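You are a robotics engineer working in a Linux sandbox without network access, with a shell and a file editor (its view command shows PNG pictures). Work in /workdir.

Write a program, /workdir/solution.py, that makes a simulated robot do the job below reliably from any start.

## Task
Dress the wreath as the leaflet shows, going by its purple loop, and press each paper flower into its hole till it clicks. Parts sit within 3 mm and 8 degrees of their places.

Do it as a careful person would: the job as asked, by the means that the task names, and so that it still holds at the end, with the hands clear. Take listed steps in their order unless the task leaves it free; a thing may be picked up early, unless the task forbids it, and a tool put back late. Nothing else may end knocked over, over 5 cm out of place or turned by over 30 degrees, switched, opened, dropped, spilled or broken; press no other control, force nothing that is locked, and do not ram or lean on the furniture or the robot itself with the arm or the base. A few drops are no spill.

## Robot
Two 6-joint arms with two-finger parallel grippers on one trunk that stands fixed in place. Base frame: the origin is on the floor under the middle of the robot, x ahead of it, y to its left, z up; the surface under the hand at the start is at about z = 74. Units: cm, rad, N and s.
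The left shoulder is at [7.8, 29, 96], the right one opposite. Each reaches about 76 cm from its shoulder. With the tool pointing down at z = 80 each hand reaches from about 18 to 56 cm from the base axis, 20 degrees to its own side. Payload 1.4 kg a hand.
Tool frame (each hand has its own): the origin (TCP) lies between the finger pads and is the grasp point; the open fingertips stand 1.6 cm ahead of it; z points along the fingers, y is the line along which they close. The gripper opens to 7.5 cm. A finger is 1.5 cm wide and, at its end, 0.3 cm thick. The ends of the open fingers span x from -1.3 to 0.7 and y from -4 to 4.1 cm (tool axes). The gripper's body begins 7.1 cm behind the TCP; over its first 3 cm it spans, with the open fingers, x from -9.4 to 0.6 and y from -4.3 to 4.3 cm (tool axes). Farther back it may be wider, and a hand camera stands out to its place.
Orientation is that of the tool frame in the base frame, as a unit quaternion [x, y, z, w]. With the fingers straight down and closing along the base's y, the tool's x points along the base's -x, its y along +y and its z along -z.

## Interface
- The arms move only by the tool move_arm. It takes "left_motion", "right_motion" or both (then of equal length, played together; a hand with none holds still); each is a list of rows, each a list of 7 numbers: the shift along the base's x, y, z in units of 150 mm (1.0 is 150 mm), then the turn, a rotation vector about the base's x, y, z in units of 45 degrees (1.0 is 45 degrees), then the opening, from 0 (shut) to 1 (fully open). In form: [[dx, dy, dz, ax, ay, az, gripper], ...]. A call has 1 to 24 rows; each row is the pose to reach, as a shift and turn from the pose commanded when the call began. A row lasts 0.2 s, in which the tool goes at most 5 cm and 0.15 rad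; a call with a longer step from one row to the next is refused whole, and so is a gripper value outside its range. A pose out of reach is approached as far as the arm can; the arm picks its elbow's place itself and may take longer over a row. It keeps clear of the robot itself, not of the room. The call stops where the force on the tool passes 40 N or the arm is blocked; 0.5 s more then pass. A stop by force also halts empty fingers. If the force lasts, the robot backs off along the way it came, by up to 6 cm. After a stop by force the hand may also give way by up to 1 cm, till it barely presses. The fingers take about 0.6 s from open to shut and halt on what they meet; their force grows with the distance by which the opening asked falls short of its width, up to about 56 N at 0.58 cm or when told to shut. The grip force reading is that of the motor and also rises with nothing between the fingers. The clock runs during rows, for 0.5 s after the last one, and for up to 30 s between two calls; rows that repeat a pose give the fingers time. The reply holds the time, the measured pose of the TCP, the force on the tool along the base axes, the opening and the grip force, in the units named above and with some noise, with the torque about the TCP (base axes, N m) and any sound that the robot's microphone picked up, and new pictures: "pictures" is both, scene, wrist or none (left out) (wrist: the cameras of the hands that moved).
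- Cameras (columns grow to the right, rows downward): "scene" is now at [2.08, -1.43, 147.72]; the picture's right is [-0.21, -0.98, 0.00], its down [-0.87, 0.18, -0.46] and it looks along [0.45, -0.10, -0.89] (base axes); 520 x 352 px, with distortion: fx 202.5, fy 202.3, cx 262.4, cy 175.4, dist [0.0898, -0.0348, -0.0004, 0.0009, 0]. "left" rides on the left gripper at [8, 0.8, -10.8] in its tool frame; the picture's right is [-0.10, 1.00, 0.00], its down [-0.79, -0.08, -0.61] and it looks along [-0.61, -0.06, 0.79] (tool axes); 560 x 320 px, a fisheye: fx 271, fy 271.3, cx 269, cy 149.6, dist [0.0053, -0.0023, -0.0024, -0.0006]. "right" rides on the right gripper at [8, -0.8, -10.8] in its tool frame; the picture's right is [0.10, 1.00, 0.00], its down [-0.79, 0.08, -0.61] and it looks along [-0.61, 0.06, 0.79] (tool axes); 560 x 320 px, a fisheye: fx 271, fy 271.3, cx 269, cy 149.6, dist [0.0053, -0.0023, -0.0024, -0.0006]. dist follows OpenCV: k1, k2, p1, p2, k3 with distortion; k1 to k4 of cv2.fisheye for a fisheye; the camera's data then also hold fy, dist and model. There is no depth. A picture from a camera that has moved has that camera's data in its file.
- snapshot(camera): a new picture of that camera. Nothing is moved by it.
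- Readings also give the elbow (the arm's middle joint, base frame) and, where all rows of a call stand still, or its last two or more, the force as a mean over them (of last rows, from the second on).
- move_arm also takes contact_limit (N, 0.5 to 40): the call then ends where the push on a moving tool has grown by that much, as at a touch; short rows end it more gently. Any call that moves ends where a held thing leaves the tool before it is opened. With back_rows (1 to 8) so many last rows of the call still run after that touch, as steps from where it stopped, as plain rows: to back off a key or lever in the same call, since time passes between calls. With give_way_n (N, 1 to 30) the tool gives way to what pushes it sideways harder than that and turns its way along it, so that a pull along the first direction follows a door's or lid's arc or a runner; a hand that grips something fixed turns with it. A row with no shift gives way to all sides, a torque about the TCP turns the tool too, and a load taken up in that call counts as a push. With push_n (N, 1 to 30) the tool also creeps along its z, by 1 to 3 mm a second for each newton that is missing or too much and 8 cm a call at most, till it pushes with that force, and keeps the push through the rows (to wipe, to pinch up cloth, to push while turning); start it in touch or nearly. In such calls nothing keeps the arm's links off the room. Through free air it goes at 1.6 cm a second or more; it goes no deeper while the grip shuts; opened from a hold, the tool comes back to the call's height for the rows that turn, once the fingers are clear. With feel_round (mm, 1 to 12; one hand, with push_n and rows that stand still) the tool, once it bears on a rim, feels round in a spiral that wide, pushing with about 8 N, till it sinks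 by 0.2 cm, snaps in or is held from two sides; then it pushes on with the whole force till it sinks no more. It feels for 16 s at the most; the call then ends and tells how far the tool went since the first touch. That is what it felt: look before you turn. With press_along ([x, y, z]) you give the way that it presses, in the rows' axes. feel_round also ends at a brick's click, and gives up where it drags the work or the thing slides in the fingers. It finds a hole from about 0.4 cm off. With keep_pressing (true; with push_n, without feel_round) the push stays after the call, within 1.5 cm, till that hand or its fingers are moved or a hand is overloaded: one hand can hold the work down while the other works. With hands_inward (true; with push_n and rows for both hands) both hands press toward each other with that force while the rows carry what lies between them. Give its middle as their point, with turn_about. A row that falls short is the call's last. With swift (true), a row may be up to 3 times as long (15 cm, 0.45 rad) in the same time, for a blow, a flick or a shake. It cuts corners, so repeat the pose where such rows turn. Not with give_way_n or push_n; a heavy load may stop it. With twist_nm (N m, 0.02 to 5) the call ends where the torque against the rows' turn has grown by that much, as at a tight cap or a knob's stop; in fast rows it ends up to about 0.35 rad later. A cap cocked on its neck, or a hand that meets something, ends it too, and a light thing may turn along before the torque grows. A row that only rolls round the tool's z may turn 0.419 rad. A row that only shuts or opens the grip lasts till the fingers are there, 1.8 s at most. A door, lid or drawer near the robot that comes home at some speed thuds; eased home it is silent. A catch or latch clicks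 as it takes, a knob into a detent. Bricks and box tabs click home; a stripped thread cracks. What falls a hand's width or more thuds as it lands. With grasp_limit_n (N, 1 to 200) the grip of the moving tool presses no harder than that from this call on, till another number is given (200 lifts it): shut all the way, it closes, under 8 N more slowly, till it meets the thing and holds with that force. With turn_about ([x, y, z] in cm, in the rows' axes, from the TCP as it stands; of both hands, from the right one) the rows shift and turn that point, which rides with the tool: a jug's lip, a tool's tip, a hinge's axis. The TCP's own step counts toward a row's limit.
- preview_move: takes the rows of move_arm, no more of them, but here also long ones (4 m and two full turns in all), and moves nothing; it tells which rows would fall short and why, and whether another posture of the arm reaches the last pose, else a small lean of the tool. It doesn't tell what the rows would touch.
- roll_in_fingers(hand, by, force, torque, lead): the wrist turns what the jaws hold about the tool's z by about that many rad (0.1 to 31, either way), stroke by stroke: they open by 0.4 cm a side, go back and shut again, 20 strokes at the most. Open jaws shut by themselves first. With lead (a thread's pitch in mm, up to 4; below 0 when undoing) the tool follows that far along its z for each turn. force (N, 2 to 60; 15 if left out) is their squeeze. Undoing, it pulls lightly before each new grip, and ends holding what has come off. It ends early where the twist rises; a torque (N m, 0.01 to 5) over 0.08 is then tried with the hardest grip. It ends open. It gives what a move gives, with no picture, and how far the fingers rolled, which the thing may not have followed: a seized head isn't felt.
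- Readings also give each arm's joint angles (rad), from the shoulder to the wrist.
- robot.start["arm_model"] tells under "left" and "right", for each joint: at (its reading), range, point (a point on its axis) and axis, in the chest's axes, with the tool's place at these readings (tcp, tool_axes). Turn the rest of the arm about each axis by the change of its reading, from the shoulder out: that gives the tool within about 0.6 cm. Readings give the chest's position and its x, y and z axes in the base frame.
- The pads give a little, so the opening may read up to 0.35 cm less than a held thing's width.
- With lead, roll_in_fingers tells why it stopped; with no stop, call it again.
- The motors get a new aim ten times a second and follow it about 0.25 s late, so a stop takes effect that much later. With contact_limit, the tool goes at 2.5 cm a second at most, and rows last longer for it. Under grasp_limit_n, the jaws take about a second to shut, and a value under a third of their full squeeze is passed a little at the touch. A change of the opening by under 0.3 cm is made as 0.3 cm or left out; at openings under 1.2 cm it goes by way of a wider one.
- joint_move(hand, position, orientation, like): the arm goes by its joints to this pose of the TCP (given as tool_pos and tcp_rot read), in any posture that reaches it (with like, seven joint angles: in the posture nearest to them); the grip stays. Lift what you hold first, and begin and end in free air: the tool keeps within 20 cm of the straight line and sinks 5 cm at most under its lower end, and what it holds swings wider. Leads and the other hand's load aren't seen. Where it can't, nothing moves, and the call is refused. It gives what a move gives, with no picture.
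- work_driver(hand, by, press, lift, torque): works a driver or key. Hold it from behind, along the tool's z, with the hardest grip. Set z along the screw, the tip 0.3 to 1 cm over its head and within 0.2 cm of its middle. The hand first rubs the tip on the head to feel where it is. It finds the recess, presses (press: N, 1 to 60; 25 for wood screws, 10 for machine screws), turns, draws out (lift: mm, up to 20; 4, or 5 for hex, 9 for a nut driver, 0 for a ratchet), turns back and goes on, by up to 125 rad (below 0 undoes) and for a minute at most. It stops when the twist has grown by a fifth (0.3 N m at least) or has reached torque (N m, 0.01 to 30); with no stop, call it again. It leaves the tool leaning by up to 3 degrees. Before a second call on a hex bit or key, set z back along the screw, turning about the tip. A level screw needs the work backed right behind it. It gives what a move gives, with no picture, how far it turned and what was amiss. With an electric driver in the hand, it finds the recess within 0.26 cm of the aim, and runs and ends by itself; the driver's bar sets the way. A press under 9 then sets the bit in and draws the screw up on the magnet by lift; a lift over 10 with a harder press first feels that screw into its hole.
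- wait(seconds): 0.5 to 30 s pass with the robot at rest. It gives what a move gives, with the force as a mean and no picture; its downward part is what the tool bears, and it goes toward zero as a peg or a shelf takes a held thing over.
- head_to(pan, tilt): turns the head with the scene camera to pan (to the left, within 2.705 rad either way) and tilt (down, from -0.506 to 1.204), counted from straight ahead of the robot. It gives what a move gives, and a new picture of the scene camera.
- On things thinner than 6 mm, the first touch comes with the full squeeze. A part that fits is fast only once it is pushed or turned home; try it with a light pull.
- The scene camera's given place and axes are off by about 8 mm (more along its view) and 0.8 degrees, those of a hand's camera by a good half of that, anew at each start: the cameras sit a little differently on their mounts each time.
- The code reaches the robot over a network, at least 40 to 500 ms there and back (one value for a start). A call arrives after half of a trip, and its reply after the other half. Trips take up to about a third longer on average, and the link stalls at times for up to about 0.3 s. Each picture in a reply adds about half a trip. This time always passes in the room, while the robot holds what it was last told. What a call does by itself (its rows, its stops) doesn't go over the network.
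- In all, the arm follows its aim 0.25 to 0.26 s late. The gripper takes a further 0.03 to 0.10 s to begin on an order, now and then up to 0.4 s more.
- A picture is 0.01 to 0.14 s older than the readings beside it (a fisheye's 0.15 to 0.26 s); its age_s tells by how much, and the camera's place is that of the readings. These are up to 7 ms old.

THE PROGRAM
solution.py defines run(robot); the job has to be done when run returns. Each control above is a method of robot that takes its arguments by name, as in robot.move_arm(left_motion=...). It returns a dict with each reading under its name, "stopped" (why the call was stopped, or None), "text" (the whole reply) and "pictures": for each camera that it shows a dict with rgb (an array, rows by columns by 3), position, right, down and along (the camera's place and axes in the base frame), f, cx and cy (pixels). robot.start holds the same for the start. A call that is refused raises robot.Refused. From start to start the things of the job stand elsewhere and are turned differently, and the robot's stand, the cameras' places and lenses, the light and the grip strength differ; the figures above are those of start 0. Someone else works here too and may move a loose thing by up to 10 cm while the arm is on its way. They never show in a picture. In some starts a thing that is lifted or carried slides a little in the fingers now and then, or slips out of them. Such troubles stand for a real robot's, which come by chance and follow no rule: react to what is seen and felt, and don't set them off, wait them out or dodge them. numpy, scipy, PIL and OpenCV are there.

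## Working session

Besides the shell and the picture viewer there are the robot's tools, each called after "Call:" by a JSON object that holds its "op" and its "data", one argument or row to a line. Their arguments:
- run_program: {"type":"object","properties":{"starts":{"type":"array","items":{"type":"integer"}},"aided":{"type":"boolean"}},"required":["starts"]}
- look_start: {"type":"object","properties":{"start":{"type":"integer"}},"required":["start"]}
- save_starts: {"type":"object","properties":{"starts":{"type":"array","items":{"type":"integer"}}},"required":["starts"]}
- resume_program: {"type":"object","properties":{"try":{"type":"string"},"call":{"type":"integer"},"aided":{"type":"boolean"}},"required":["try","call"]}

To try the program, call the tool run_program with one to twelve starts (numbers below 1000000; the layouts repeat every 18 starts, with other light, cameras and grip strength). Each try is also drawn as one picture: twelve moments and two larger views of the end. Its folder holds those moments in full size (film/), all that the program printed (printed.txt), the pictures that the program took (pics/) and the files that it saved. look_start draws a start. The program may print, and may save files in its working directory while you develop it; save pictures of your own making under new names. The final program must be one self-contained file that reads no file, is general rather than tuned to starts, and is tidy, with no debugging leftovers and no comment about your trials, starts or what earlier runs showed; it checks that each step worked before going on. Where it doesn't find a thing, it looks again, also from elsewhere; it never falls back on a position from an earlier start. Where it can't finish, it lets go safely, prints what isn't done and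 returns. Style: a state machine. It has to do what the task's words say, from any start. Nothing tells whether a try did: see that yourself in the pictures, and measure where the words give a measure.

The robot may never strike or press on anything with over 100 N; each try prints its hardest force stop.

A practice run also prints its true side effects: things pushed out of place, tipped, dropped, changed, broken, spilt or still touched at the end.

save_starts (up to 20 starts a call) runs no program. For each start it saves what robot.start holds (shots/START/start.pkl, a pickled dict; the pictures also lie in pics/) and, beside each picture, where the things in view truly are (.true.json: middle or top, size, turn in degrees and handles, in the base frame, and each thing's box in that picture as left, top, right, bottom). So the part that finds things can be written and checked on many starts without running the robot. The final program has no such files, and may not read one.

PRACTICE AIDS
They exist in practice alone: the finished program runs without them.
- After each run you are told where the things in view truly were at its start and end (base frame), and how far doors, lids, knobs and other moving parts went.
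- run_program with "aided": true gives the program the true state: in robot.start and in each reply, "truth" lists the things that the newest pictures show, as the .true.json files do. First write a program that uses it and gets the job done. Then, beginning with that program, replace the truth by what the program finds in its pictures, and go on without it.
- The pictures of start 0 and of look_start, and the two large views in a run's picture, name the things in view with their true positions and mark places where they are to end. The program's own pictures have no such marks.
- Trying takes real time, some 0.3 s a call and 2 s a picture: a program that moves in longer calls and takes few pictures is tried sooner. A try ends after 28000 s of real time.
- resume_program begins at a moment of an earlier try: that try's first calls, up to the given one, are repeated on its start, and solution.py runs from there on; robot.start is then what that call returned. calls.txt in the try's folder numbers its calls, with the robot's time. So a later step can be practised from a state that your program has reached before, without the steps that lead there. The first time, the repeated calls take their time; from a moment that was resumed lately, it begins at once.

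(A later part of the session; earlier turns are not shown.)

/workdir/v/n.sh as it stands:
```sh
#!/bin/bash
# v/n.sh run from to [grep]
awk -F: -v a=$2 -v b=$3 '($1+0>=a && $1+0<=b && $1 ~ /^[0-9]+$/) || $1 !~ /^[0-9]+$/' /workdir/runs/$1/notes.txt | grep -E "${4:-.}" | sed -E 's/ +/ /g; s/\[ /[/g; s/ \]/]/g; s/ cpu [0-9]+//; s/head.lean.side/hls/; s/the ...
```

Call:
{"op": "run_program", "data": {
  "starts": [8,9,10,11,14,15,16,17,5,12,0,13],
  "aided": true
}}

```text
start 8: the program ran to its end; ended at 617 s after 272 calls; force stops 0; side effects: none; picture: runs/016_start8/film.png
truly, at the start (base frame, cm): leafy wreath ring middle [49.1, 5.3, 75.2], turned -95.0 degrees; peony head middle [29.4, 29.1, 76.5], turned -92.0 degrees; rose head middle [29.6, -27.3, 75.2], turned -106.0 degrees; chrysanthemum head middle [48.7, -16.0, 76.2], turned 8.0 degrees; hydrangea head middle [51.5, 45.4, 76.6], turned 79.0 degrees; rose head middle [33.6, -37.1, 76.3], turned -89.0 degrees; rose head middle [43.4, 27.0, 77.1], turned -92.0 degrees; peony head middle [43.9, -40.1, 76.5], turned -147.0 degrees; chrysanthemum head middle [58.2, 26.6, 77.0], turned -92.0 degrees; rose head middle [42.0, 37.9, 76.2], turned 51.0 degrees; hydrangea head middle [64.8, -17.4, 76.6], turned 161.0 degrees; rose head middle [55.6, -40.7, 75.2], turned -1.0 degrees; chrysanthemum head middle [75.4, 22.2, 76.2], turned 65.0 degrees; peony head middle [32.9, -16.4, 76.5], turned 158.0 degrees; rose head middle [62.0, 34.8, 76.2], turned -32.0 degrees; chrysanthemum head middle [31.1, 46.7, 76.2], turned 8.0 degrees
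truly, at the end (base frame, cm): leafy wreath ring middle [49.1, 5.3, 75.2], turned -95.0 degrees; peony head middle [29.4, 29.1, 76.5], turned -92.0 degrees; rose head middle [52.7, -4.5, 76.8], turned -131.0 degrees; chrysanthemum head middle [48.7, -16.0, 76.2], turned 8.0 degrees; hydrangea head middle [51.5, 45.4, 76.6], turned 79.0 degrees; rose head middle [33.6, -37.1, 76.3], turned -89.0 degrees; rose head middle [43.4, 27.0, 77.1], turned -92.0 degrees; peony head middle [43.9, -40.1, 76.5], turned -147.0 degrees; chrysanthemum head middle [47.7, 8.1, 75.4], turned 158.0 degrees; rose head middle [58.8, 6.7, 76.8], turned 171.0 degrees; hydrangea head middle [64.8, -17.4, 76.6], turned 161.0 degrees; rose head middle [55.6, -40.7, 75.2], turned -1.0 degrees; chrysanthemum head middle [75.4, 22.2, 76.2], turned 65.0 degrees; peony head middle [56.2, -1.8, 77.0], turned 125.0 degrees; rose head middle [62.0, 34.8, 76.2], turned -31.0 degrees; chrysanthemum head middle [50.0, 15.9, 76.7], turned -97.0 degrees
Not done: holes [1, 4, 5, 6, 7, 8, 9, 10, 11, 13, 14], counted clockwise from the loop.

start 9: the program ran to its end; ended at 696 s after 384 calls; force stops 0; side effects: none; picture: runs/016_start9/film.png
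truly, at the start (base frame, cm): leafy wreath ring middle [48.5, -12.9, 75.2], turned -90.0 degrees; peony head middle [30.1, 19.5, 76.5], turned -180.0 degrees; rose head middle [32.3, -33.8, 75.2], turned 73.0 degrees; chrysanthemum head middle [45.8, -54.1, 76.2], turned -163.0 degrees; hydrangea head middle [71.9, 18.0, 76.6], turned -129.0 degrees; rose head middle [29.7, -42.7, 75.2], turned -125.0 degrees; rose head middle [53.3, 5.6, 75.2], turned -106.0 degrees; peony head middle [53.6, -54.1, 76.5], turned 173.0 degrees; chrysanthemum head middle [42.6, 9.0, 76.2], turned -95.0 degrees; rose head middle [64.0, 11.4, 75.2], turned 58.0 degrees; hydrangea head middle [54.9, -37.9, 77.4], turned 120.0 degrees; rose head middle [48.8, -33.5, 75.2], turned 16.0 degrees; chrysanthemum head middle [49.1, 19.9, 77.0], turned -91.0 degrees; peony head middle [36.1, -53.7, 76.5], turned -46.0 degrees; rose head middle [34.4, 31.5, 75.2], turned -1.0 degrees; chrysanthemum head middle [63.7, 30.2, 76.2], turned -97.0 degrees
truly, at the end (base frame, cm): leafy wreath ring middle [48.5, -12.9, 75.2], turned -90.0 degrees; peony head middle [30.1, 19.5, 76.5], turned -180.0 degrees; rose head middle [52.9, -22.4, 76.8], turned 77.0 degrees; chrysanthemum head middle [58.0, -15.3, 76.7], turned -98.0 degrees; hydrangea head middle [71.9, 18.0, 76.6], turned -129.0 degrees; rose head middle [48.6, -23.7, 76.8], turned -170.0 degrees; rose head middle [53.3, 5.6, 75.2], turned -106.0 degrees; peony head middle [53.6, -54.1, 76.5], turned 173.0 degrees; chrysanthemum head middle [42.6, 9.0, 76.2], turned -95.0 degrees; rose head middle [64.0, 11.4, 75.2], turned 58.0 degrees; hydrangea head middle [44.1, -23.3, 77.1], turned 105.0 degrees; rose head middle [52.9, -3.7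, 76.8], turned -99.0 degrees; chrysanthemum head middle [49.1, 19.9, 77.0], turned -91.0 degrees; peony head middle [55.6, -39.3, 77.7], turned 81.0 degrees; rose head middle [34.4, 31.5, 75.2], turned -1.0 degrees; chrysanthemum head middle [63.7, 30.2, 76.2], turned -97.0 degrees
Not done: holes [2, 6, 7, 8, 9, 10, 11, 12, 14, 15], counted clockwise from the loop.

start 10: the program ran to its end; ended at 603 s after 315 calls; force stops 0; side effects: none; picture: runs/016_start10/film.png
truly, at the start (base frame, cm): leafy wreath ring middle [48.1, -3.6, 75.2], turned -90.0 degrees; peony head middle [32.4, 27.1, 76.5], turned -59.0 degrees; rose head middle [49.5, -44.4, 75.2], turned -5.0 degrees; chrysanthemum head middle [41.2, -25.0, 76.2], turned 0.0 degrees; hydrangea head middle [72.0, 29.6, 76.6], turned 166.0 degrees; rose head middle [39.7, -44.6, 75.2], turned -47.0 degrees; rose head middle [46.1, 37.5, 75.2], turned 137.0 degrees; peony head middle [58.7, -40.2, 76.5], turned -88.0 degrees; chrysanthemum head middle [48.0, 16.9, 76.2], turned -142.0 degrees; rose head middle [65.7, 21.2, 75.2], turned 75.0 degrees; hydrangea head middle [67.7, -24.2, 76.6], turned -13.0 degrees; rose head middle [31.1, -24.7, 75.2], turned -97.0 degrees; chrysanthemum head middle [53.6, 37.3, 76.2], turned -11.0 degrees; peony head middle [65.4, -32.3, 76.5], turned 134.0 degrees; rose head middle [31.4, 43.1, 75.2], turned 62.0 degrees; chrysanthemum head middle [39.4, 36.9, 76.2], turned 130.0 degrees
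truly, at the end (base frame, cm): leafy wreath ring middle [48.0, -3.5, 75.2], turned -90.0 degrees; peony head middle [32.4, 27.1, 76.5], turned -59.0 degrees; rose head middle [49.5, -44.4, 75.2], turned -5.0 degrees; chrysanthemum head middle [57.6, -5.9, 76.7], turned -68.0 degrees; hydrangea head middle [69.5, 30.8, 75.6], turned 78.0 degrees; rose head middle [48.1, -14.3, 76.8], turned -147.0 degrees; rose head middle [52.5, 5.8, 76.8], turned 178.0 degrees; peony head middle [58.7, -40.2, 76.5], turned -88.0 degrees; chrysanthemum head middle [48.0, 16.9, 76.2], turned -142.0 degrees; rose head middle [67.8, 22.9, 75.2], turned 43.0 degrees; hydrangea head middle [67.7, -24.2, 76.6], turned -13.0 degrees; rose head middle [52.4, -12.9, 76.8], turned -127.0 degrees; chrysanthemum head middle [53.6, 37.3, 76.2], turned -11.0 degrees; peony head middle [65.4, -32.3, 76.5], turned 134.0 degrees; rose head middle [54.5, 22.3, 77.4], turned -61.0 degrees; chrysanthemum head middle [39.4, 36.9, 76.2], turned 130.0 degrees
Not done: holes [2, 5, 6, 7, 8, 9, 10, 11, 12, 14, 15], counted clockwise from the loop.

start 11: the program ran to its end; ended at 617 s after 307 calls; force stops 0; side effects: none; picture: runs/016_start11/film.png
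truly, at the start (base frame, cm): leafy wreath ring middle [48.5, 7.1, 75.2], turned -90.0 degrees; peony head middle [41.2, 28.9, 76.5], turned -101.0 degrees; rose head middle [57.8, -12.0, 75.2], turned 43.0 degrees; chrysanthemum head middle [57.3, -37.8, 76.2], turned -28.0 degrees; hydrangea head middle [35.0, 45.3, 75.6], turned 175.0 degrees; rose head middle [69.7, -19.2, 75.2], turned -79.0 degrees; rose head middle [53.8, 26.4, 75.2], turned -179.0 degrees; peony head middle [34.3, -36.9, 76.5], turned 160.0 degrees; chrysanthemum head middle [70.3, 38.8, 76.2], turned 84.0 degrees; rose head middle [29.1, 27.3, 75.2], turned 14.0 degrees; hydrangea head middle [54.4, -30.1, 76.6], turned -12.0 degrees; rose head middle [44.0, -14.1, 75.2], turned -50.0 degrees; chrysanthemum head middle [56.2, 44.8, 76.2], turned -114.0 degrees; peony head middle [71.9, -25.9, 76.5], turned -84.0 degrees; rose head middle [41.0, 51.5, 75.2], turned -21.0 degrees; chrysanthemum head middle [67.3, 29.7, 76.2], turned 107.0 degrees
truly, at the end (base frame, cm): leafy wreath ring middle [48.5, 7.1, 75.2], turned -90.0 degrees; peony head middle [44.1, 17.3, 77.0], turned -33.0 degrees; rose head middle [57.8, -12.0, 75.2], turned 43.0 degrees; chrysanthemum head middle [57.3, -37.8, 76.2], turned -28.0 degrees; hydrangea head middle [56.2, 13.4, 77.1], turned 60.0 degrees; rose head middle [69.7, -19.2, 75.2], turned -79.0 degrees; rose head middle [53.8, 26.4, 75.2], turned -179.0 degrees; peony head middle [34.3, -36.9, 76.5], turned 160.0 degrees; chrysanthemum head middle [69.7, 32.2, 75.5], turned 5.0 degrees; rose head middle [58.0, 9.3, 76.8], turned 141.0 degrees; hydrangea head middle [54.4, -30.1, 76.6], turned -12.0 degrees; rose head middle [52.8, -2.3, 76.8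], turned -167.0 degrees; chrysanthemum head middle [57.1, 35.0, 77.6], turned -95.0 degrees; peony head middle [71.9, -25.9, 76.5], turned -84.0 degrees; rose head middle [41.0, 51.5, 75.2], turned -21.0 degrees; chrysanthemum head middle [41.4, 33.4, 77.6], turned 127.0 degrees
Not done: holes [1, 2, 4, 5, 6, 7, 8, 9, 10, 12, 13], counted clockwise from the loop.

start 14: the program ran to its end; ended at 604 s after 295 calls; force stops 1, the hardest at 40 N; side effects: none; picture: runs/016_start14/film.png
truly, at the start (base frame, cm): leafy wreath ring middle [41.6, -3.6, 75.2], turned -89.0 degrees; peony head middle [21.5, 21.5, 76.5], turned 87.0 degrees; rose head middle [59.8, -38.5, 75.2], turned -177.0 degrees; chrysanthemum head middle [20.4, -21.6, 76.2], turned 100.0 degrees; hydrangea head middle [49.8, 36.5, 76.6], turned -52.0 degrees; rose head middle [20.4, -35.7, 76.3], turned 159.0 degrees; rose head middle [28.0, 15.0, 76.3], turned -99.0 degrees; peony head middle [23.2, -46.5, 76.5], turned -65.0 degrees; chrysanthemum head middle [60.6, 25.6, 76.2], turned 53.0 degrees; rose head middle [36.0, 39.3, 75.2], turned -92.0 degrees; hydrangea head middle [57.9, -27.2, 76.6], turned 47.0 degrees; rose head middle [52.8, -47.5, 75.2], turned 79.0 degrees; chrysanthemum head middle [42.7, 37.4, 76.2], turned -2.0 degrees; peony head middle [31.0, -42.1, 76.5], turned 177.0 degrees; rose head middle [29.8, 40.8, 75.2], turned 77.0 degrees; chrysanthemum head middle [47.0, 17.1, 76.2], turned 18.0 degrees
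truly, at the end (base frame, cm): 
Not done: holes [1, 3, 4, 5, 6, 7, 8, 9, 10, 11, 12, 13, 15], counted clockwise from the loop.

start 15: the program ran to its end; ended at 642 s after 314 calls; force stops 0; side effects: none; picture: runs/016_start15/film.png
truly, at the start (base frame, cm): leafy wreath ring middle [48.5, -7.9, 75.2], turned -90.0 degrees; peony head middle [30.2, 28.7, 76.5], turned 178.0 degrees; rose head middle [66.9, -35.7, 75.2], turned -47.0 degrees; chrysanthemum head middle [46.0, -27.4, 76.2], turned 5.0 degrees; hydrangea head middle [66.8, 24.3, 76.6], turned 9.0 degrees; rose head middle [73.1, -37.1, 75.2], turned 162.0 degrees; rose head middle [68.8, 7.7, 75.2], turned -91.0 degrees; peony head middle [47.9, -50.5, 76.5], turned 86.0 degrees; chrysanthemum head middle [67.5, 14.0, 76.2], turned 0.0 degrees; rose head middle [31.7, 11.2, 75.2], turned -150.0 degrees; hydrangea head middle [63.6, -50.4, 76.6], turned 178.0 degrees; rose head middle [35.6, -49.6, 75.2], turned 110.0 degrees; chrysanthemum head middle [38.7, 31.6, 76.2], turned 111.0 degrees; peony head middle [29.0, -38.9, 76.5], turned 8.0 degrees; rose head middle [58.5, 34.1, 75.2], turned 115.0 degrees; chrysanthemum head middle [53.2, 8.8, 76.3], turned -132.0 degrees
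truly, at the end (base frame, cm): leafy wreath ring middle [48.4, -7.9, 75.2], turned -90.0 degrees; peony head middle [44.1, 2.3, 77.0], turned -137.0 degrees; rose head middle [66.9, -35.7, 75.2], turned -47.0 degrees; chrysanthemum head middle [58.0, -10.2, 76.7], turned 137.0 degrees; hydrangea head middle [56.2, -1.6, 77.1], turned -23.0 degrees; rose head middle [73.1, -37.1, 75.2], turned 162.0 degrees; rose head middle [50.4, 21.9, 77.4], turned 167.0 degrees; peony head middle [47.9, -50.5, 76.5], turned 86.0 degrees; chrysanthemum head middle [68.6, 14.4, 76.2], turned 5.0 degrees; rose head middle [58.0, -5.7, 76.8], turned 166.0 degrees; hydrangea head middle [44.1, -18.3, 77.1], turned -142.0 degrees; rose head middle [35.6, -49.6, 75.2], turned 110.0 degrees; chrysanthemum head middle [48.6, 2.8, 76.7], turned 165.0 degrees; peony head middle [56.2, -14.3, 77.0], turned 7.0 degrees; rose head middle [58.5, 34.1, 75.2], turned 115.0 degrees; chrysanthemum head middle [53.2, 8.8, 76.3], turned -132.0 degrees
Not done: holes [3, 4, 6, 7, 8, 9, 10, 13], counted clockwise from the loop.

start 16: the program ran to its end; ended at 656 s after 299 calls; force stops 0; side effects: none; picture: runs/016_start16/film.png
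truly, at the start (base frame, cm): leafy wreath ring middle [48.5, -7.9, 75.2], turned -90.0 degrees; peony head middle [28.7, 17.0, 76.5], turned -2.0 degrees; rose head middle [29.8, -41.4, 75.2], turned -2.0 degrees; chrysanthemum head middle [33.1, -52.3, 76.2], turned 154.0 degrees; hydrangea head middle [58.1, 24.7, 77.4], turned -90.0 degrees; rose head middle [41.6, -27.9, 76.2], turned 104.0 degrees; rose head middle [58.0, 11.1, 75.2], turned -79.0 degrees; peony head middle [51.7, -29.0, 76.5], turned 54.0 degrees; chrysanthemum head middle [47.2, 31.3, 76.2], turned 117.0 degrees; rose head middle [37.8, 32.7, 75.2], turned 143.0 degrees; hydrangea head middle [65.1, -51.7, 76.6], turned 160.0 degrees; rose head middle [52.3, -48.5, 75.2], turned 117.0 degrees; chrysanthemum head middle [62.1, 32.7, 76.2], turned 10.0 degrees; peony head middle [67.1, -30.7, 76.5], turned 175.0 degrees; rose head middle [64.5, 20.9, 75.2], turned -157.0 degrees; chrysanthemum head middle [69.8, 14.2, 76.2], turned -112.0 degrees
truly, at the end (base frame, cm): leafy wreath ring middle [48.4, -7.8, 75.2], turned -90.0 degrees; peony head middle [28.7, 17.0, 76.5], turned -2.0 degrees; rose head middle [29.8, -41.4, 75.2], turned -2.0 degrees; chrysanthemum head middle [57.9, -10.1, 76.7], turned 120.0 degrees; hydrangea head middle [57.9, 25.7, 77.4], turned -90.0 degrees; rose head middle [48.5, -18.6, 76.8], turned 179.0 degrees; rose head middle [61.3, 8.0, 75.2], turned -83.0 degrees; peony head middle [56.1, -14.2, 77.0], turned 9.0 degrees; chrysanthemum head middle [47.2, 31.3, 76.2], turned 117.0 degrees; rose head middle [57.9, -5.6, 76.8], turned 122.0 degrees; hydrangea head middle [44.1, -18.2, 77.1], turned -167.0 degrees; rose head middle [52.3, -48.5, 75.2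], turned 117.0 degrees; chrysanthemum head middle [62.1, 32.7, 76.2], turned 10.0 degrees; peony head middle [67.1, -30.7, 76.5], turned 175.0 degrees; rose head middle [64.5, 20.9, 75.2], turned -157.0 degrees; chrysanthemum head middle [69.8, 14.2, 76.2], turned -112.0 degrees
Not done: holes [3, 6, 7, 8, 9, 10, 11, 12, 13, 14], counted clockwise from the loop.

start 17: the program ran to its end; ended at 665 s after 332 calls; force stops 0; side effects: wreath mum1 on the floor; picture: runs/016_start17/film.png
truly, at the start (base frame, cm): leafy wreath ring middle [43.5, -12.9, 75.2], turned -90.0 degrees; peony head middle [39.0, 32.5, 76.5], turned -31.0 degrees; rose head middle [51.9, -32.0, 75.2], turned 180.0 degrees; chrysanthemum head middle [48.3, -52.9, 76.2], turned -165.0 degrees; hydrangea head middle [47.0, 25.2, 75.6], turned 42.0 degrees; rose head middle [25.7, -31.8, 75.2], turned 93.0 degrees; rose head middle [54.6, 6.2, 75.2], turned -164.0 degrees; peony head middle [35.6, -33.7, 76.5], turned -21.0 degrees; chrysanthemum head middle [24.4, 10.8, 76.2], turned 37.0 degrees; rose head middle [62.8, 5.7, 75.2], turned -62.0 degrees; hydrangea head middle [24.8, -42.4, 76.6], turned 17.0 degrees; rose head middle [66.3, -46.9, 75.2], turned -68.0 degrees; chrysanthemum head middle [48.9, 8.8, 76.2], turned 132.0 degrees; peony head middle [36.2, -55.7, 76.5], turned -27.0 degrees; rose head middle [30.7, 30.9, 75.2], turned 178.0 degrees; chrysanthemum head middle [33.8, 6.4, 76.2], turned -83.0 degrees
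truly, at the end (base frame, cm): leafy wreath ring middle [43.7, -12.9, 75.2], turned -89.0 degrees; peony head middle [39.0, 32.5, 76.5], turned -31.0 degrees; rose head middle [51.9, -32.0, 75.2], turned 180.0 degrees; chrysanthemum head middle [48.3, -52.9, 76.2], turned -165.0 degrees; hydrangea head middle [47.0, 25.2, 75.6], turned 42.0 degrees; rose head middle [43.9, -23.7, 76.8], turned 176.0 degrees; rose head middle [54.6, 6.2, 75.2], turned -164.0 degrees; peony head middle [35.6, -33.7, 76.5], turned -21.0 degrees; rose head middle [62.8, 5.7, 75.2], turned -62.0 degrees; hydrangea head middle [39.4, -23.3, 77.2], turned 25.0 degrees; rose head middle [66.3, -46.9, 75.2], turned -68.0 degrees; chrysanthemum head middle [48.9, 8.8, 76.2], turned 132.0 degrees; peony head middle [36.2, -55.7, 76.5], turned -27.0 degrees; rose head middle [30.7, 30.9, 75.2], turned 178.0 degrees; chrysanthemum head middle [33.8, 6.4, 76.2], turned -83.0 degrees; flower block middle [42.0, -42.0, 75.1], turned -90.0 degrees
Not done: holes [1, 2, 3, 5, 6, 7, 8, 9, 10, 11, 12, 13, 14, 15], counted clockwise from the loop.

start 5: the program ran to its end; ended at 601 s after 278 calls; force stops 0; side effects: none; picture: runs/016_start5/film.png
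truly, at the start (base frame, cm): leafy wreath ring middle [43.5, -2.9, 75.2], turned -90.0 degrees; peony head middle [36.1, 17.8, 76.5], turned -20.0 degrees; rose head middle [62.2, -23.2, 75.2], turned 40.0 degrees; chrysanthemum head middle [45.8, -46.4, 76.2], turned 121.0 degrees; hydrangea head middle [48.5, 16.8, 75.6], turned 63.0 degrees; rose head middle [27.3, -27.6, 76.2], turned 161.0 degrees; rose head middle [68.9, 34.1, 75.2], turned 48.0 degrees; peony head middle [28.2, -42.5, 76.5], turned 93.0 degrees; chrysanthemum head middle [60.6, 23.1, 76.2], turned 171.0 degrees; rose head middle [57.5, 40.7, 75.2], turned 1.0 degrees; hydrangea head middle [62.5, -32.1, 76.6], turned 37.0 degrees; rose head middle [46.2, -22.2, 75.2], turned 167.0 degrees; chrysanthemum head middle [34.1, 39.9, 76.2], turned -41.0 degrees; peony head middle [58.2, -44.8, 76.5], turned 88.0 degrees; rose head middle [46.4, 39.5, 75.2], turned -168.0 degrees; chrysanthemum head middle [24.2, 23.0, 76.2], turned 6.0 degrees
truly, at the end (base frame, cm): leafy wreath ring middle [43.5, -2.9, 75.2], turned -90.0 degrees; peony head middle [36.1, 17.8, 76.5], turned -20.0 degrees; rose head middle [62.2, -23.2, 75.2], turned 40.0 degrees; chrysanthemum head middle [53.1, -5.2, 76.7], turned 126.0 degrees; hydrangea head middle [51.2, 3.3, 77.1], turned 137.0 degrees; rose head middle [43.6, -13.8, 76.8], turned -175.0 degrees; rose head middle [68.9, 34.1, 75.2], turned 48.0 degrees; peony head middle [51.2, -9.3, 77.0], turned 80.0 degrees; chrysanthemum head middle [60.6, 23.1, 76.2], turned 171.0 degrees; rose head middle [57.5, 40.7, 75.2], turned 1.0 degrees; hydrangea head middle [62.5, -32.1, 76.6], turned 37.0 degrees; rose head middle [46.2, -22.2, 75.2], turned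 167.0 degrees; chrysanthemum head middle [34.1, 39.9, 76.2], turned -41.0 degrees; peony head middle [58.2, -44.8, 76.5], turned 88.0 degrees; rose head middle [46.4, 39.5, 75.2], turned -168.0 degrees; chrysanthemum head middle [24.2, 23.0, 76.2], turned 6.0 degrees
Not done: holes [3, 5, 6, 7, 8, 9, 10, 11, 12, 13, 15], counted clockwise from the loop.

start 12: the program ran to its end; ended at 653 s after 333 calls; force stops 0; side effects: none; picture: runs/016_start12/film.png
truly, at the start (base frame, cm): leafy wreath ring middle [43.5, 2.1, 75.2], turned -90.0 degrees; peony head middle [61.6, 41.8, 76.5], turned -136.0 degrees; rose head middle [50.7, -38.6, 75.2], turned 137.0 degrees; chrysanthemum head middle [48.4, -17.7, 76.2], turned -115.0 degrees; hydrangea head middle [68.0, 22.7, 76.6], turned 85.0 degrees; rose head middle [62.5, -30.0, 75.2], turned 42.0 degrees; rose head middle [61.9, 33.0, 75.2], turned 101.0 degrees; peony head middle [26.3, -38.8, 76.5], turned 96.0 degrees; chrysanthemum head middle [53.8, 23.7, 76.2], turned -78.0 degrees; rose head middle [41.0, 40.8, 76.3], turned 84.0 degrees; hydrangea head middle [25.0, -17.7, 76.6], turned 82.0 degrees; rose head middle [34.1, -18.3, 75.2], turned 7.0 degrees; chrysanthemum head middle [23.3, 40.3, 76.2], turned -75.0 degrees; peony head middle [36.1, -40.2, 76.5], turned 36.0 degrees; rose head middle [52.2, 46.0, 75.2], turned -11.0 degrees; chrysanthemum head middle [44.6, 22.1, 76.2], turned 127.0 degrees
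truly, at the end (base frame, cm): leafy wreath ring middle [43.9, 1.7, 75.2], turned -92.0 degrees; peony head middle [61.6, 41.8, 76.5], turned -136.0 degrees; rose head middle [50.7, -38.6, 75.2], turned 137.0 degrees; chrysanthemum head middle [35.3, -6.1, 76.7], turned -8.0 degrees; hydrangea head middle [68.0, 22.7, 76.6], turned 85.0 degrees; rose head middle [62.5, -30.0, 75.2], turned 42.0 degrees; rose head middle [61.9, 33.0, 75.2], turned 101.0 degrees; peony head middle [51.4, -5.1, 77.0], turned -127.0 degrees; chrysanthemum head middle [53.8, 23.7, 76.2], turned -78.0 degrees; rose head middle [53.6, 3.4, 76.8], turned -167.0 degrees; hydrangea head middle [39.1, -8.5, 77.1], turned -8.0 degrees; rose head middle [34.1, -18.3, 75.2], turned 7.0 degrees; chrysanthemum head middle [23.3, 40.3, 76.2], turned -75.0 degrees; peony head middle [36.1, -40.2, 76.5], turned 36.0 degrees; rose head middle [52.2, 46.0, 75.2], turned -11.0 degrees; chrysanthemum head middle [44.5, 12.3, 76.7], turned -168.0 degrees
Not done: holes [1, 3, 4, 7, 8, 9, 10, 11, 13, 14], counted clockwise from the loop.

start 0: the program ran to its end; ended at 771 s after 376 calls; force stops 0; side effects: none; picture: runs/016_start0/film.png
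truly, at the start (base frame, cm): leafy wreath ring middle [39.1, -11.9, 75.2], turned -88.0 degrees; peony head middle [55.8, 21.3, 76.5], turned 144.0 degrees; rose head middle [49.1, -53.8, 75.2], turned 94.0 degrees; chrysanthemum head middle [62.0, -38.4, 76.2], turned 137.0 degrees; hydrangea head middle [30.1, 27.7, 76.6], turned -4.0 degrees; rose head middle [23.9, -55.2, 75.2], turned -127.0 degrees; rose head middle [39.2, 27.6, 75.2], turned -9.0 degrees; peony head middle [48.7, -33.1, 76.5], turned -136.0 degrees; chrysanthemum head middle [20.1, 8.4, 76.2], turned -178.0 degrees; rose head middle [33.3, 19.7, 77.1], turned -90.0 degrees; hydrangea head middle [52.2, -47.0, 76.6], turned 178.0 degrees; rose head middle [19.3, -43.3, 75.2], turned -95.0 degrees; chrysanthemum head middle [56.0, 12.2, 76.2], turned -117.0 degrees; peony head middle [32.5, -55.5, 76.5], turned -72.0 degrees; rose head middle [22.4, 22.1, 76.2], turned 170.0 degrees; chrysanthemum head middle [42.6, 8.5, 76.2], turned 31.0 degrees
truly, at the end (base frame, cm): leafy wreath ring middle [38.9, -12.0, 75.2], turned -88.0 degrees; peony head middle [55.8, 21.3, 76.5], turned 144.0 degrees; rose head middle [49.1, -53.8, 75.2], turned 94.0 degrees; chrysanthemum head middle [62.0, -38.4, 76.2], turned 137.0 degrees; hydrangea head middle [27.7, 27.2, 75.6], turned 0.0 degrees; rose head middle [41.6, -40.3, 77.4], turned -101.0 degrees; rose head middle [39.2, 27.6, 75.2], turned -9.0 degrees; peony head middle [48.7, -33.1, 76.5], turned -136.0 degrees; chrysanthemum head middle [48.5, -14.1, 76.7], turned 43.0 degrees; rose head middle [39.3, -22.8, 76.8], turned 122.0 degrees; hydrangea head middle [34.8, -22.5, 77.1], turned -91.0 degrees; rose head middle [43.5, -21.3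, 76.8], turned 179.0 degrees; chrysanthemum head middle [56.0, 12.2, 76.2], turned -117.0 degrees; peony head middle [32.5, -55.5, 76.5], turned -72.0 degrees; rose head middle [34.7, 15.5, 77.4], turned 42.0 degrees; chrysanthemum head middle [42.6, 8.5, 76.2], turned 31.0 degrees
Not done: holes [2, 6, 7, 8, 9, 10, 11, 12, 13, 14, 15], counted clockwise from the loop.

start 13: the program ran to its end; ended at 664 s after 349 calls; force stops 0; side effects: none; picture: runs/016_start13/film.png
truly, at the start (base frame, cm): leafy wreath ring middle [39.7, 7.2, 75.2], turned -90.0 degrees; peony head middle [44.6, 45.0, 76.5], turned 179.0 degrees; rose head middle [43.5, -34.8, 75.2], turned -105.0 degrees; chrysanthemum head middle [20.1, -18.1, 76.2], turned 67.0 degrees; hydrangea head middle [44.8, 34.8, 77.4], turned -99.0 degrees; rose head middle [17.9, -9.5, 75.2], turned -91.0 degrees; rose head middle [53.2, 35.6, 75.2], turned -166.0 degrees; peony head middle [30.4, -33.0, 76.5], turned 76.0 degrees; chrysanthemum head middle [24.8, 18.9, 76.1], turned 121.0 degrees; rose head middle [35.1, 45.7, 75.2], turned 159.0 degrees; hydrangea head middle [48.1, -25.7, 77.4], turned -90.0 degrees; rose head middle [32.0, -14.7, 76.2], turned 132.0 degrees; chrysanthemum head middle [37.5, 35.9, 77.0], turned -99.0 degrees; peony head middle [55.0, -15.8, 76.5], turned 40.0 degrees; rose head middle [22.0, 44.7, 75.2], turned -75.0 degrees; chrysanthemum head middle [62.6, 42.0, 76.2], turned 126.0 degrees
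truly, at the end (base frame, cm): leafy wreath ring middle [39.7, 7.2, 75.2], turned -90.0 degrees; peony head middle [47.5, 0.8, 77.0], turned -138.0 degrees; rose head middle [43.5, -34.8, 75.2], turned -105.0 degrees; chrysanthemum head middle [20.1, -18.1, 76.2], turned 67.0 degrees; hydrangea head middle [44.8, 34.8, 77.4], turned -99.0 degrees; rose head middle [53.2, 35.6, 75.2], turned -166.0 degrees; peony head middle [30.4, -33.0, 76.5], turned 76.0 degrees; chrysanthemum head middle [39.7, 17.9, 76.7], turned 86.0 degrees; rose head middle [35.1, 45.7, 75.2], turned 159.0 degrees; hydrangea head middle [48.1, -25.7, 77.4], turned -90.0 degrees; rose head middle [44.1, -2.2, 76.8], turned -157.0 degrees; chrysanthemum head middle [49.3, 4.9, 76.7], turned -24.0 degrees; peony head middle [55.0, -15.8, 76.5], turned 40.0 degrees; rose head middle [49.2, 9.4, 76.8], turned 162.0 degrees; chrysanthemum head middle [62.6, 42.0, 76.2], turned 126.0 degrees; flower block middle [33.3, 32.8, 75.1], turned -99.0 degrees
Not done: holes [4, 5, 6, 7, 8, 9, 10, 11, 13, 14], counted clockwise from the loop.
```

```bash
cd /workdir; python3 v/sum.py $(ls runs | grep ^016 | tr '\n' ',' | sed 's/,$//') | cut -c1-300
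```

```text
== 016_start0 
44 I r white t63/t63@19,-42 Tr11.06 !body C(-80,2) LAY
62 I r white t63/t64@29,-43 Tr0.46 C(32,2)(35,-1) TH2 +-0.45 +-1.05 ok !snap P21:-1.45t0
94 I r red t63/t63@24,-54 Tr1.35 C(35,-1)(37,-4) TH3 LAY
120 I r yellow t0/t0@20,9 Tr2.99 C(41,18)(33,18) TH0 +-0.1 +-0.5 ok P21:-0.8t1 P26:-0.9t1 P31:-0.9t1 ok !snap P21:-1.4t1
167 I r blue t0/t0@52,-47 Tr0.38 C(33,1)(32,2) TH4 +-0.5 +-1.0 ok !snap P21:-1.4t2
202 I l red t101/t102@21,22 Tr10.86 C(-126,-11) LAY
219 I r red t63/t64@27,4 Tr2.87 C(38,18)(36,16) TH3 +-0.65 ok !snap P21:-1.45t0
250 I l red t101/t103@21,21 Tr10.88 C(-127,-9) LAY
268 I l red t63/t64@30,17 Tl0.8 C(31,3)(35,-1) TH14 --0.35 --0.05 --0.05 --0.05 --0.05 --0.05 --0.05 --0.05 --0.05 --0.05 LAY
END seated 4 clock 770.6
== 016_start10 
44 I r red t63/t63@39,-44 Tr2.56 C(32,24)(32,22) TH3 +-0.35 +-0.75 ok !snap P21:-1.45t0
82 I r yellow t0/t0@41,-25 Tr0.88 C(34,0)(30,2) TH0 +-0.3 +-0.9 ok !snap P21:-1.4t2
115 I l white t63/t63@46,36 Tl3.33 C(33,9)(37,10) TH12 +-0.35 +-0.95 ok !snap P21:-1.45t3
150 I r white t63/t63@31,-24 Tr1.1 C(31,2)(32,-1) TH2 +-0.75 ok !snap P21:-1.45t1
180 I l red t63/t63@31,42 Tl1.93 C(39,-16)(39,-17) TH14 --0.05 --0.05 --0.05 --0.05 --0.05 --0.05 --0.05 --0.05 --0.05 LAY
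282 I l red t63/t63@65,20 Tl2.82
299 I l blue t0/t0@72,30 Tl2.61
END seated 4 clock 602.9
== 016_start11 
43 I l red t63/t63@28,27 Tr6.53 C(-65,10) LAY
60 I l red t63/t64@38,35 Tl0.58 C(41,4)(40,0) TH14 +-0.65 ok !snap P21:-1.45t1
91 I l pink t0/t0@41,29 Tl0.52 C(32,-2)(33,-3) TH10 +-0.5 +-1.1 ok !snap P21:-1.4t1
121 I l yellow t0/t0@56,45 Tl0.82 C(39,-1)(40,-3) TH0 +-0.3 +-0.3 --0.0 --0.0 --0.1 LAY
201 I l blue t56/t56@35,46 Tl1.65 C(33,12)(39,7) TH13 +-0.6 ok !snap P21:-1.4t0
235 I r white t63/t63@43,-13 Tr3.58 C(38,5)(41,1) TH2 +-0.95 ok !snap P21:-1.45t0
266 I l yellow t0/t0@68,30 Tl0.8 C(45,6)(44,6) TH8 LAY
294 I l yellow NOFIT
298 I l yellow t52/t0@70,39 Tl5.54 NOFIT
END seated 4 clock 617.0
== 016_start12 
43 I r pink t0/t0@26,-39 Tr0.37 C(32,-1)(32,-2) TH1 +-0.6 +-1.0 ok !snap P21:-1.4t1
77 I r yellow t0/t0@49,-18 Tr0.71
91 I l red t180/t180@41,41 Tl11.78 C(137,2) LAY
109 I l red t63/t64@41,42 Tl0.61 C(39,3)(39,1) TH14 +-0.75 ok !snap P21:-1.45t0
138 I r yellow t180/t180@57,-12 Tr12.0 C(147,-11) LAY
156 I r yellow t114/t113@52,-24 Tr7.09 C(78,-1) LAY
174 I r yellow t52/t52@52,-25 Tr0.94 C(31,1)(32,1) TH5 +-0.4 +-0.9 ok !snap P21:-1.4t2
208 I l yellow t20/t0@45,22 Tl0.57 C(32,-1)(17,4) C(15,5)(12,3) TH11 --0.0 +-0.8 --1.3 --0.0 +-0.8 --1.1 --0.0 +-0.3 +-0.8 ok P21:-1.3t1 P26:-1.3t1 P31:-1.3t1 ok !snap P21:-1.4t0
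302 I r blue t0/t0@25,-18 Tl0.35 C(29,3)(33,-1) TH4 +-0.3 +-0.8 ok !snap P21:-1.4t0
END seated 5 clock 652.8
== 016_start13 
45 SWEEP
49 I l yellow t114/t114@25,20 Tl8.74 C(90,-10) LAY
67 I l yellow t52/t52@29,28 Tl0.88 C(34,2)(34,2) TH11 +-0.0 +-0.5 ok !snap P21:-1.4t1 ghost red [18. -7.5 76.8] ? tries 0
97 I l red t63/t63@21,46 Tl0.73 C(30,0)(31,-4) TH14 +-0.55 ok !snap P21:-1.45t2 ghost red [18. -7.5 76.8] ? tries 0
128 I l yellow t0/t0@37,36 Tl1.56 C(32,-5)(31,1) TH0 +-0.3 +-0.7 ok !snap P21:-1.4t2 ghost red [18. -7.5 76.8] ? tries 0
163 I l pink t0/t0@44,45 Tl0.39 C(31,-1)(35,0) TH10 -0.0 +-0.5 ok !body P21:-1.3t1 !body P26:-1.3t1 !body P31:-1.3t1 ok !body P21:-1.3t1 !body P26:-1.3t1 !body P31:-1.3t1 ok !body P21:-1.3t0 !body P26:-1.3t0 !body P31:-1.3t0 ghost red [18. -7.5 76.8] ? tries 0
232 I r pink t0/t0@35,18 Tr0.62 C(30,2)(23,2) TH1 -0.0 +0.0 +-0.3 --0.4 -0.0 +-0.6 +-1.0 ok !snap P21:-1.4t3 ghost red [18. -7.5 76.8] ? tries 0
300 I r white t101/t100@31,-13 Tr8.2 C(-71,-5) LAY
318 I r white t63/t64@33,-19 Tr0.61 C(32,2)(32,0) TH2 +-0.65 ok !snap P21:-1.45t0 ghost red [18. -7.5 76.8] ? tries 0
END seated 5 clock 664.2
== 016_start14 
44 I r red t180/t180@20,-35 Tr15.73 !FORCE
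57 I r red t180/t180@20,-35 Tr18.03 !body !body REFUSED joint_move it found no way there; nothing  !joint_move refused: it found no way there; nothing moved [] !body REFUSED joint_move it found no way there; nothing  !joint_move refused: it found no way there; nothing moved []
74 I r yellow NOFIT ghost yellow [ 26.8 -19.2 76.8] ? tries 0
78 I r yellow t52/t0@27,-19 Tr0.81 C(34,1)(34,-1) TH0 --1.9 --1.9 --1.9 --1.9 --1.9 LAY ghost yellow [42.3 -4.4 76. ] t52 az138 tries 1.75
176 I r pink t56/t6@20,-45 Tr3.86 !body !body ghost yellow [42.3 -4.4 76. ] t52 az138 tries 1.75
189 I r pink t56/t6@20,-45 Tr6.15 !body !body ghost yellow [42.3 -4.4 76. ] t52 az138 tries 1.75
203 I l blue t0/t0@50,36 Tl0.31 C(32,4)(33,5) TH13 +-1.9 ok !snap P21:-1.9t0 ghost yellow [42.3 -4.4 76. ] t52 az138 tries 1.75 BAD SEAT 13 [49.33 2.88 75.9 ] {'name': 'chrysanth
237 I r pink t56/t56@30,-43 Tr1.01 C(34,-3)(34,-4) TH1 +-1.9 +-1.9 --1.9 +-1.9 +-1.9 ok !snap P21:-1.9t0 ghost yellow [42.3 -4.4 76. ] t52 az138 tries 1.75 BAD SEAT 1 [49.55 -9.81 75.9 ] {'name': 'hydrangea BAD SEAT 13 [49.33 2.88 75.9 ] {'name': 'chrysanth
END seated 2 clock 603.5
== 016_start15 
44 I l red t63/t63@33,12 Tl1.23 C(36,-12)(37,-13) TH14 +-0.65 ok !snap P21:-1.45t1
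83 I r yellow t0/t0@46,-27 Tr0.69 C(33,2)(31,-1) TH0 +-0.9 ok !snap P21:-1.4t1
114 I r pink t0/t0@29,-39 Tr0.37 C(32,7)(32,10) TH1 -0.0 +-0.1 +-1.0 ok !snap P21:-1.4t2
158 I r blue t0/t0@63,-50 Tr0.29 C(33,3)(33,4) TH4 +-0.6 +-1.1 ok !snap P21:-1.4t1
190 I l yellow t0/t0@38,32 Tl0.56 C(33,-2)(32,-2) TH11 +-0.7 ok !snap P21:-1.4t0
220 I l pink t0/t0@30,29 Tl0.35 C(31,-4)(30,-3) TH10 +-0.7 ok !snap P21:-1.4t0
249 I l white t63/t63@68,10 Tl2.62 ghost white [68.5 9.3 75.7] ? tries 1.25
265 I l white t63/t64@70,7 Tl10.08 C(99,-4) LAY
285 I l blue t0/t0@66,25 Tl0.31 C(32,1)(33,-1) TH13 +-0.8 ok !snap P21:-1.4t0
END seated 7 clock 641.5
== 016_start16 
44 I r red t101/t101@41,-26 Tr6.64 C(-69,0) LAY
62 I r red t63/t64@39,-32 Tr0.63 C(30,3)(32,0) TH3 +-0.55 +-1.05 ok !snap P21:-1.45t2
97 I r yellow t0/t0@32,-52 Tr0.62 C(32,7)(33,5) TH0 +-0.0 +-0.3 --0.0 +-0.3 +-0.8 ok P21:-1.3t1 P26:-1.3t1 P31:-1.3t1 ok !snap P21:-1.4t1
160 I r blue t0/t0@64,-52 Tr0.48 C(35,1)(43,-2) TH4 +-0.7 ok !snap P21:-1.4t1
190 I l white t63/t63@57,12 Tl2.94 !LEFT
207 I l white t63/t64@58,11
213 I r white t63/t64@59,11 Tr5.34
229 I l red t63/t63@39,32 Tl2.96 C(31,17)(31,19) TH14 +-0.35 +-0.85 ok !snap P21:-1.45t1
267 I r pink t0/t0@51,-29 Tr0.67 C(30,0)(32,-4) TH1 +-1.3 ok !snap P21:-1.4t1
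END seated 5 clock 655.7
== 016_start17 
44 I r red t63/t63@26,-33 Tr1.92 C(43,5)(44,6) TH3 +-0.25 +-0.75 ok P21:-1.35t0 !snap P26:-1.45t0
86 I r blue t32/t33@26,-42 Tr0.93 C(44,-5)(47,-5) TH4 -0.0 -0.0 -0.0 +-0.4 ok !body P21:-1.3t2 !body P26:-1.3t2 !body P31:-1.3t2 ok !body P21:-1.2t1 !body P26:-1.2t1 !body P31:-1.2t1 ok !body P21:-1.2t1 !body P26:-1.3t1 !body P31:-1.2t1
176 I r blue t0/t0@39,-23 Tr0.4 C(41,-3)(40,-3) TH4 +-0.6 ok !body P21:-1.2t2 !body P26:-1.2t2 !body P31:-1.3t2 ok !body P21:-1.2t2 !body P26:-1.2t1 !body P31:-1.2t1 ok !body P21:-1.3t0 !body P26:-1.3t0 !body P31:-1.3t0
238 I r yellow t0/t0@24,12 Tl0.72 !move_arm ['heard: thud, thud, thud'] ghost yellow [23.8 11.5 77.2] ? tries 1.25
254 I r yellow NOFIT
260 SWEEP
296 SWEEP
END seated 1 clock 665.0
== 016_start5 
44 I r red t101/t101@26,-28 Tr8.09 C(-104,3) LAY
62 I r red t63/t64@35,-31 Tr0.71 C(33,4)(36,4) TH3 +-0.65 ok !snap P21:-1.45t0
94 I r yellow t52/t0@46,-47 Tr2.7 C(-59,-4) LAY
113 I r yellow t180/t180@41,-52 Tr11.5 C(147,2) LAY
131 I r yellow t114/t113@41,-53 Tr7.83 C(97,3) LAY
149 I r yellow t52/t52@43,-54 Tr0.91 C(30,0)(31,-2) TH0 +-0.3 +-0.9 ok !snap P21:-1.4t1
181 I r pink t0/t0@28,-44 Tr0.51 C(29,2)(29,6) TH1 +-0.2 +-0.3 +-0.2 +-0.3 -0.0 +-0.4 +-0.9 ok !snap P21:-1.4t2
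245 I l blue t56/t56@48,16 Tl0.48 C(32,2)(32,2) TH13 +-0.5 +-0.8 ok !snap P21:-1.4t0
END seated 4 clock 601.1
== 016_start8 
44 I l yellow t0/t0@31,47 Tl0.57 C(34,-3)(35,-5) TH11 +-0.3 +-0.9 ok !snap P21:-1.4t1
76 I r pink t0/t0@33,-16 Tr0.31 C(32,3)(33,-2) TH1 +-0.8 ok !snap P21:-1.4t1
107 I l red t101/t101@43,39 Tl7.37 C(82,-5) LAY
125 I l red t63/t64@42,42 Tl0.68 C(34,3)(34,-1) TH14 +-0.65 ok !snap P21:-1.45t1
154 I l yellow t0/t0@58,26 Tl0.84 C(33,5)(32,5) TH8 --0.6 --0.0 --0.7 --0.1 --0.7 --0.0 --0.7 LAY
231 I r white t63/t63@30,-26 Tr1.5 C(34,3)(36,0) TH2 --0.05 +-0.35 +-0.85 ok !snap P21:-1.45t1
END seated 4 clock 616.7
== 016_start9 
44 I r red t63/t63@30,-42 Tr1.43 C(30,-11)(32,-15) TH3 +-0.35 +-0.85 ok !snap P21:-1.45t1
76 I r white t63/t63@33,-35 Tr2.02 C(29,-10)(29,-12) TH2 --0.15 --0.15 +-0.25 +-0.25 +-0.25 +-0.25 +-0.75 ok !snap P21:-1.45t2
138 I r white t63/t64@48,-33 Tr8.92 C(-60,-4) LAY
156 I r white t63/t57@47,-36 Tr0.43 C(26,-1)(26,0) TH12 +-0.25 +-0.75 ok !snap P21:-1.45t1
189 I r blue t0/t0@55,-38 Tr0.29 C(32,1)(38,0) TH4 +-0.7 ok !snap P21:-1.4t1
230 I r yellow t19/t0@46,-54 Tr0.63 C(43,2)(40,0) TH0 +-0.0 +-0.0 --0.0 +-0.3 +-0.7 ok !snap P21:-1.4t3
290 I r pink t0/t0@36,-54 Tr1.11 C(31,1)(33,0) TH1 --0.4 --0.2 -0.0 --0.1 -0.0 -0.0 -0.0 LAY
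END seated 5 clock 696.1
```

```bash
cd /workdir && for a in "17 238 254" "12 77 91" "10 282 315" "15 249 265" "16 190 229"; do set -- $a; echo == $1; W=230 v/n.sh 016_start$1 $2 $3 'locate|reach|!!|grasp' | awk '!/grasp/ || /grasp/ {print}' ; done
```

```text
== 17
243: locate True 2 yellow [24.2 11.5 77.1] t0 az180 tries 0.25 centre [24.2 11.5 76.1] truth chrys [24.4, 10.8, 76.2] t0
243: grasp left cost 0.72 hls [-142, 32, 0] [7.3 -0.13 0.65] slant 32 skew 0 gap 1.69 15
243: grasp right cost 0.74 hls [160, 34, 1] [7.35 -0.04 0.58] slant 34 skew 1 gap 1.8 15
245: locate True 3 yellow [23.8 11.5 77.2] t0 az180 tries 0.25 centre [23.8 11.5 76.3] truth chrys [24.4, 10.8, 76.2] t0
245: grasp right cost 0.75 hls [160, 35, 1] [7.45 0.01 0.61] slant 35 skew 1 gap 1.88 2
248: reach [-0.24 0.05 0.19] [-0.01 -0.07 0.19]
249: !! move_arm ['heard: thud, thud, thud']
== 12
81: locate True 2 yellow [48.7 -17.7 76.9] t0 az0 tries 0.25 centre [48.7 -17.7 75.9] truth chrys [48.4, -17.7, 76.2] t0
81: grasp left cost 1.72 hls [-25, 38, -13] [6.68 0. 0.74] slant 38 skew -13 gap 0.42 13
81: grasp right cost 0.71 hls [87, 32, 0] [7.41 0. 0.65] slant 32 skew 0 gap 0.95 2
83: locate True 3 yellow [50.1 -17.5 76.6] t34 az83 tries 0.25 centre [50.1 -18. 75.8] truth chrys [56.0, -10.8, 76.3] t142
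83: grasp right cost 6.61 hls [84, 36, 0] [7.42 -0.01 0.62] slant 70 skew 0 gap 1.42 0
86: reach [-0.21 -0.27 -0.03] [-0.09 0.16 -0.03]
== 10
287: locate True 2 red [65.3 19.7 75.7] t63 az-106 tries 0.25 centre [65.6 20.7 75.1] truth rose [65.7, 21.2, 75.2] t63
287: grasp left cost 2.82 hls [-123, -37, 6] [5.17 -0.07 0.75] slant 26 skew 18 gap 0.43 18
287: grasp right cost 54.03 hls [77, 54, -23] [5.54 0.25 1.1] slant -9 skew -7 gap -0.11 0
289: locate True 3 red [65.4 19.5 75.6] t63 az-106 tries 0.25 centre [65.7 20.5 75.] truth rose [65.7, 21.2, 75.2] t63
289: grasp left cost 2.97 hls [-123, -38, 6] [5.2 -0.14 0.77] slant 26 skew 18 gap 0.43 14
293: reach [-0.23 -0.75 0.39] [0.16 -0.06 -0.15] [-0.38 -0.65 0.41]
303: locate True 2 blue [71.5 29.5 77.5] t0 az-180 tries 0.25 centre [71.5 29.5 76.5] truth hydra [72.0, 29.6, 76.6] t0
303: grasp left cost 2.61 hls [-29, 38, 10] [6.46 -0.14 0.66] slant 38 skew 10 gap 0.87 30
303: grasp right cost 83.34 hls [45, 60, -2] [5.15 -0.05 0.89] slant 60 skew -2 gap -1.11 22
305: locate True 3 blue [71.5 29.5 77.5] t0 az180 tries 0.25 centre [71.5 29.5 76.5] truth hydra [72.0, 29.6, 76.6] t0
305: grasp left cost 2.64 hls [-29, 38, 9] [6.21 -0.08 0.64] slant 38 skew 9 gap 0.81 30
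310: reach [0.69 -0.69 0.24] [0.19 -0.24 0.49] [0.28 -0.32 -0.12] [0.5 -0.51 -0.28]
== 15
254: locate True 2 white [68.4 9.7 77.4] t63 az94 tries 0.25 centre [68.5 8.5 76.8] truth rose [68.8, 7.7, 75.2] t63
254: grasp left cost 2.62 hls [99, -32, -23] [6.6 -0.23 0.82] slant 35 skew -14 gap 0.44 6
254: grasp right cost 19.22 hls [58, 59, -23] [5.94 -0.26 1.3] slant 108 skew 18 gap -1.32 34
257: locate True 3 white [68.5 9.3 75.7] t63 az86 tries 0.25 centre [68.4 8.2 75.1] truth rose [68.8, 7.7, 75.2] t63
257: grasp left cost 6.03 hls [100, -31, -21] [5.94 0. 1.17] slant 37 skew -22 gap 0.01 1
260: reach [0.26 -0.08 0.1] [0.08 0.18 0.22]
== 16
194: locate True 2 white [57.4 11.9 75.7] t63 az100 tries 0.25 centre [57.6 10.8 75.2] truth rose [58.0, 11.1, 75.2] t63
194: grasp left cost 2.94 hls [93, -23, -2] [6.35 0.07 0.99] slant 39 skew 6 gap 0.05 6
194: grasp right cost 8.2 hls [85, 41, -15] [5.36 0.1 0.94] slant 101 skew 6 gap 0.16 0
196: locate True 3 white [57.5 11.9 75.8] t63 az99 tries 0.25 centre [57.7 10.8 75.2] truth rose [58.0, 11.1, 75.2] t63
196: grasp left cost 2.72 hls [96, -23, 1] [7.46 -0. 0.81] slant 40 skew 3 gap 0.15 6
201: reach [-0.21 0.18 0.76] [-0.31 0.26 0.68] [-0.29 0.33 0.68] [-0. 0.31 0.77]
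202: !! move_arm stopped in row 7 (left hand): the held thing left the tool;  []
212: locate True 2 white [58.2 11.1 75.7] t63 az150 tries 1.5 centre [59.1 10.6 75.1] truth rose [59.5, 10.8, 75.2] t64
212: grasp left cost 7.57 hls [-34, 17, 4] [5.23 0.01 0.69] slant -46 skew -1 gap 0.47 13
212: grasp right cost 4.67 hls [157, -34, -21] [5.65 0.22 1.12] slant 33 skew -16 gap 0.13 1
218: locate True 2 white [58.6 11.2 75.6] t63 az147 tries 1.75 centre [59.5 10.6 75.1] truth rose [59.5, 10.8, 75.2] t64
218: grasp left cost 7.54 hls [-36, 18, 2] [5.67 0.06 0.73] slant -45 skew -1 gap 0.47 2
218: grasp right cost 5.34 hls [157, -30, -22] [5.5 0.02 1.27] slant 38 skew -18 gap 0.12 1
220: locate True 3 white [58.6 11.6 75.7] t63 az147 tries 1.75 centre [59.5 11. 75.1] truth rose [59.5, 10.8, 75.2] t64
220: grasp right cost 5.2 hls [157, -32, -22] [4.87 0.15 1.14] slant 36 skew -19 gap 0.16 1
223: reach [0.26 -0.09 0.09] [0. 0.16 0.07]
```

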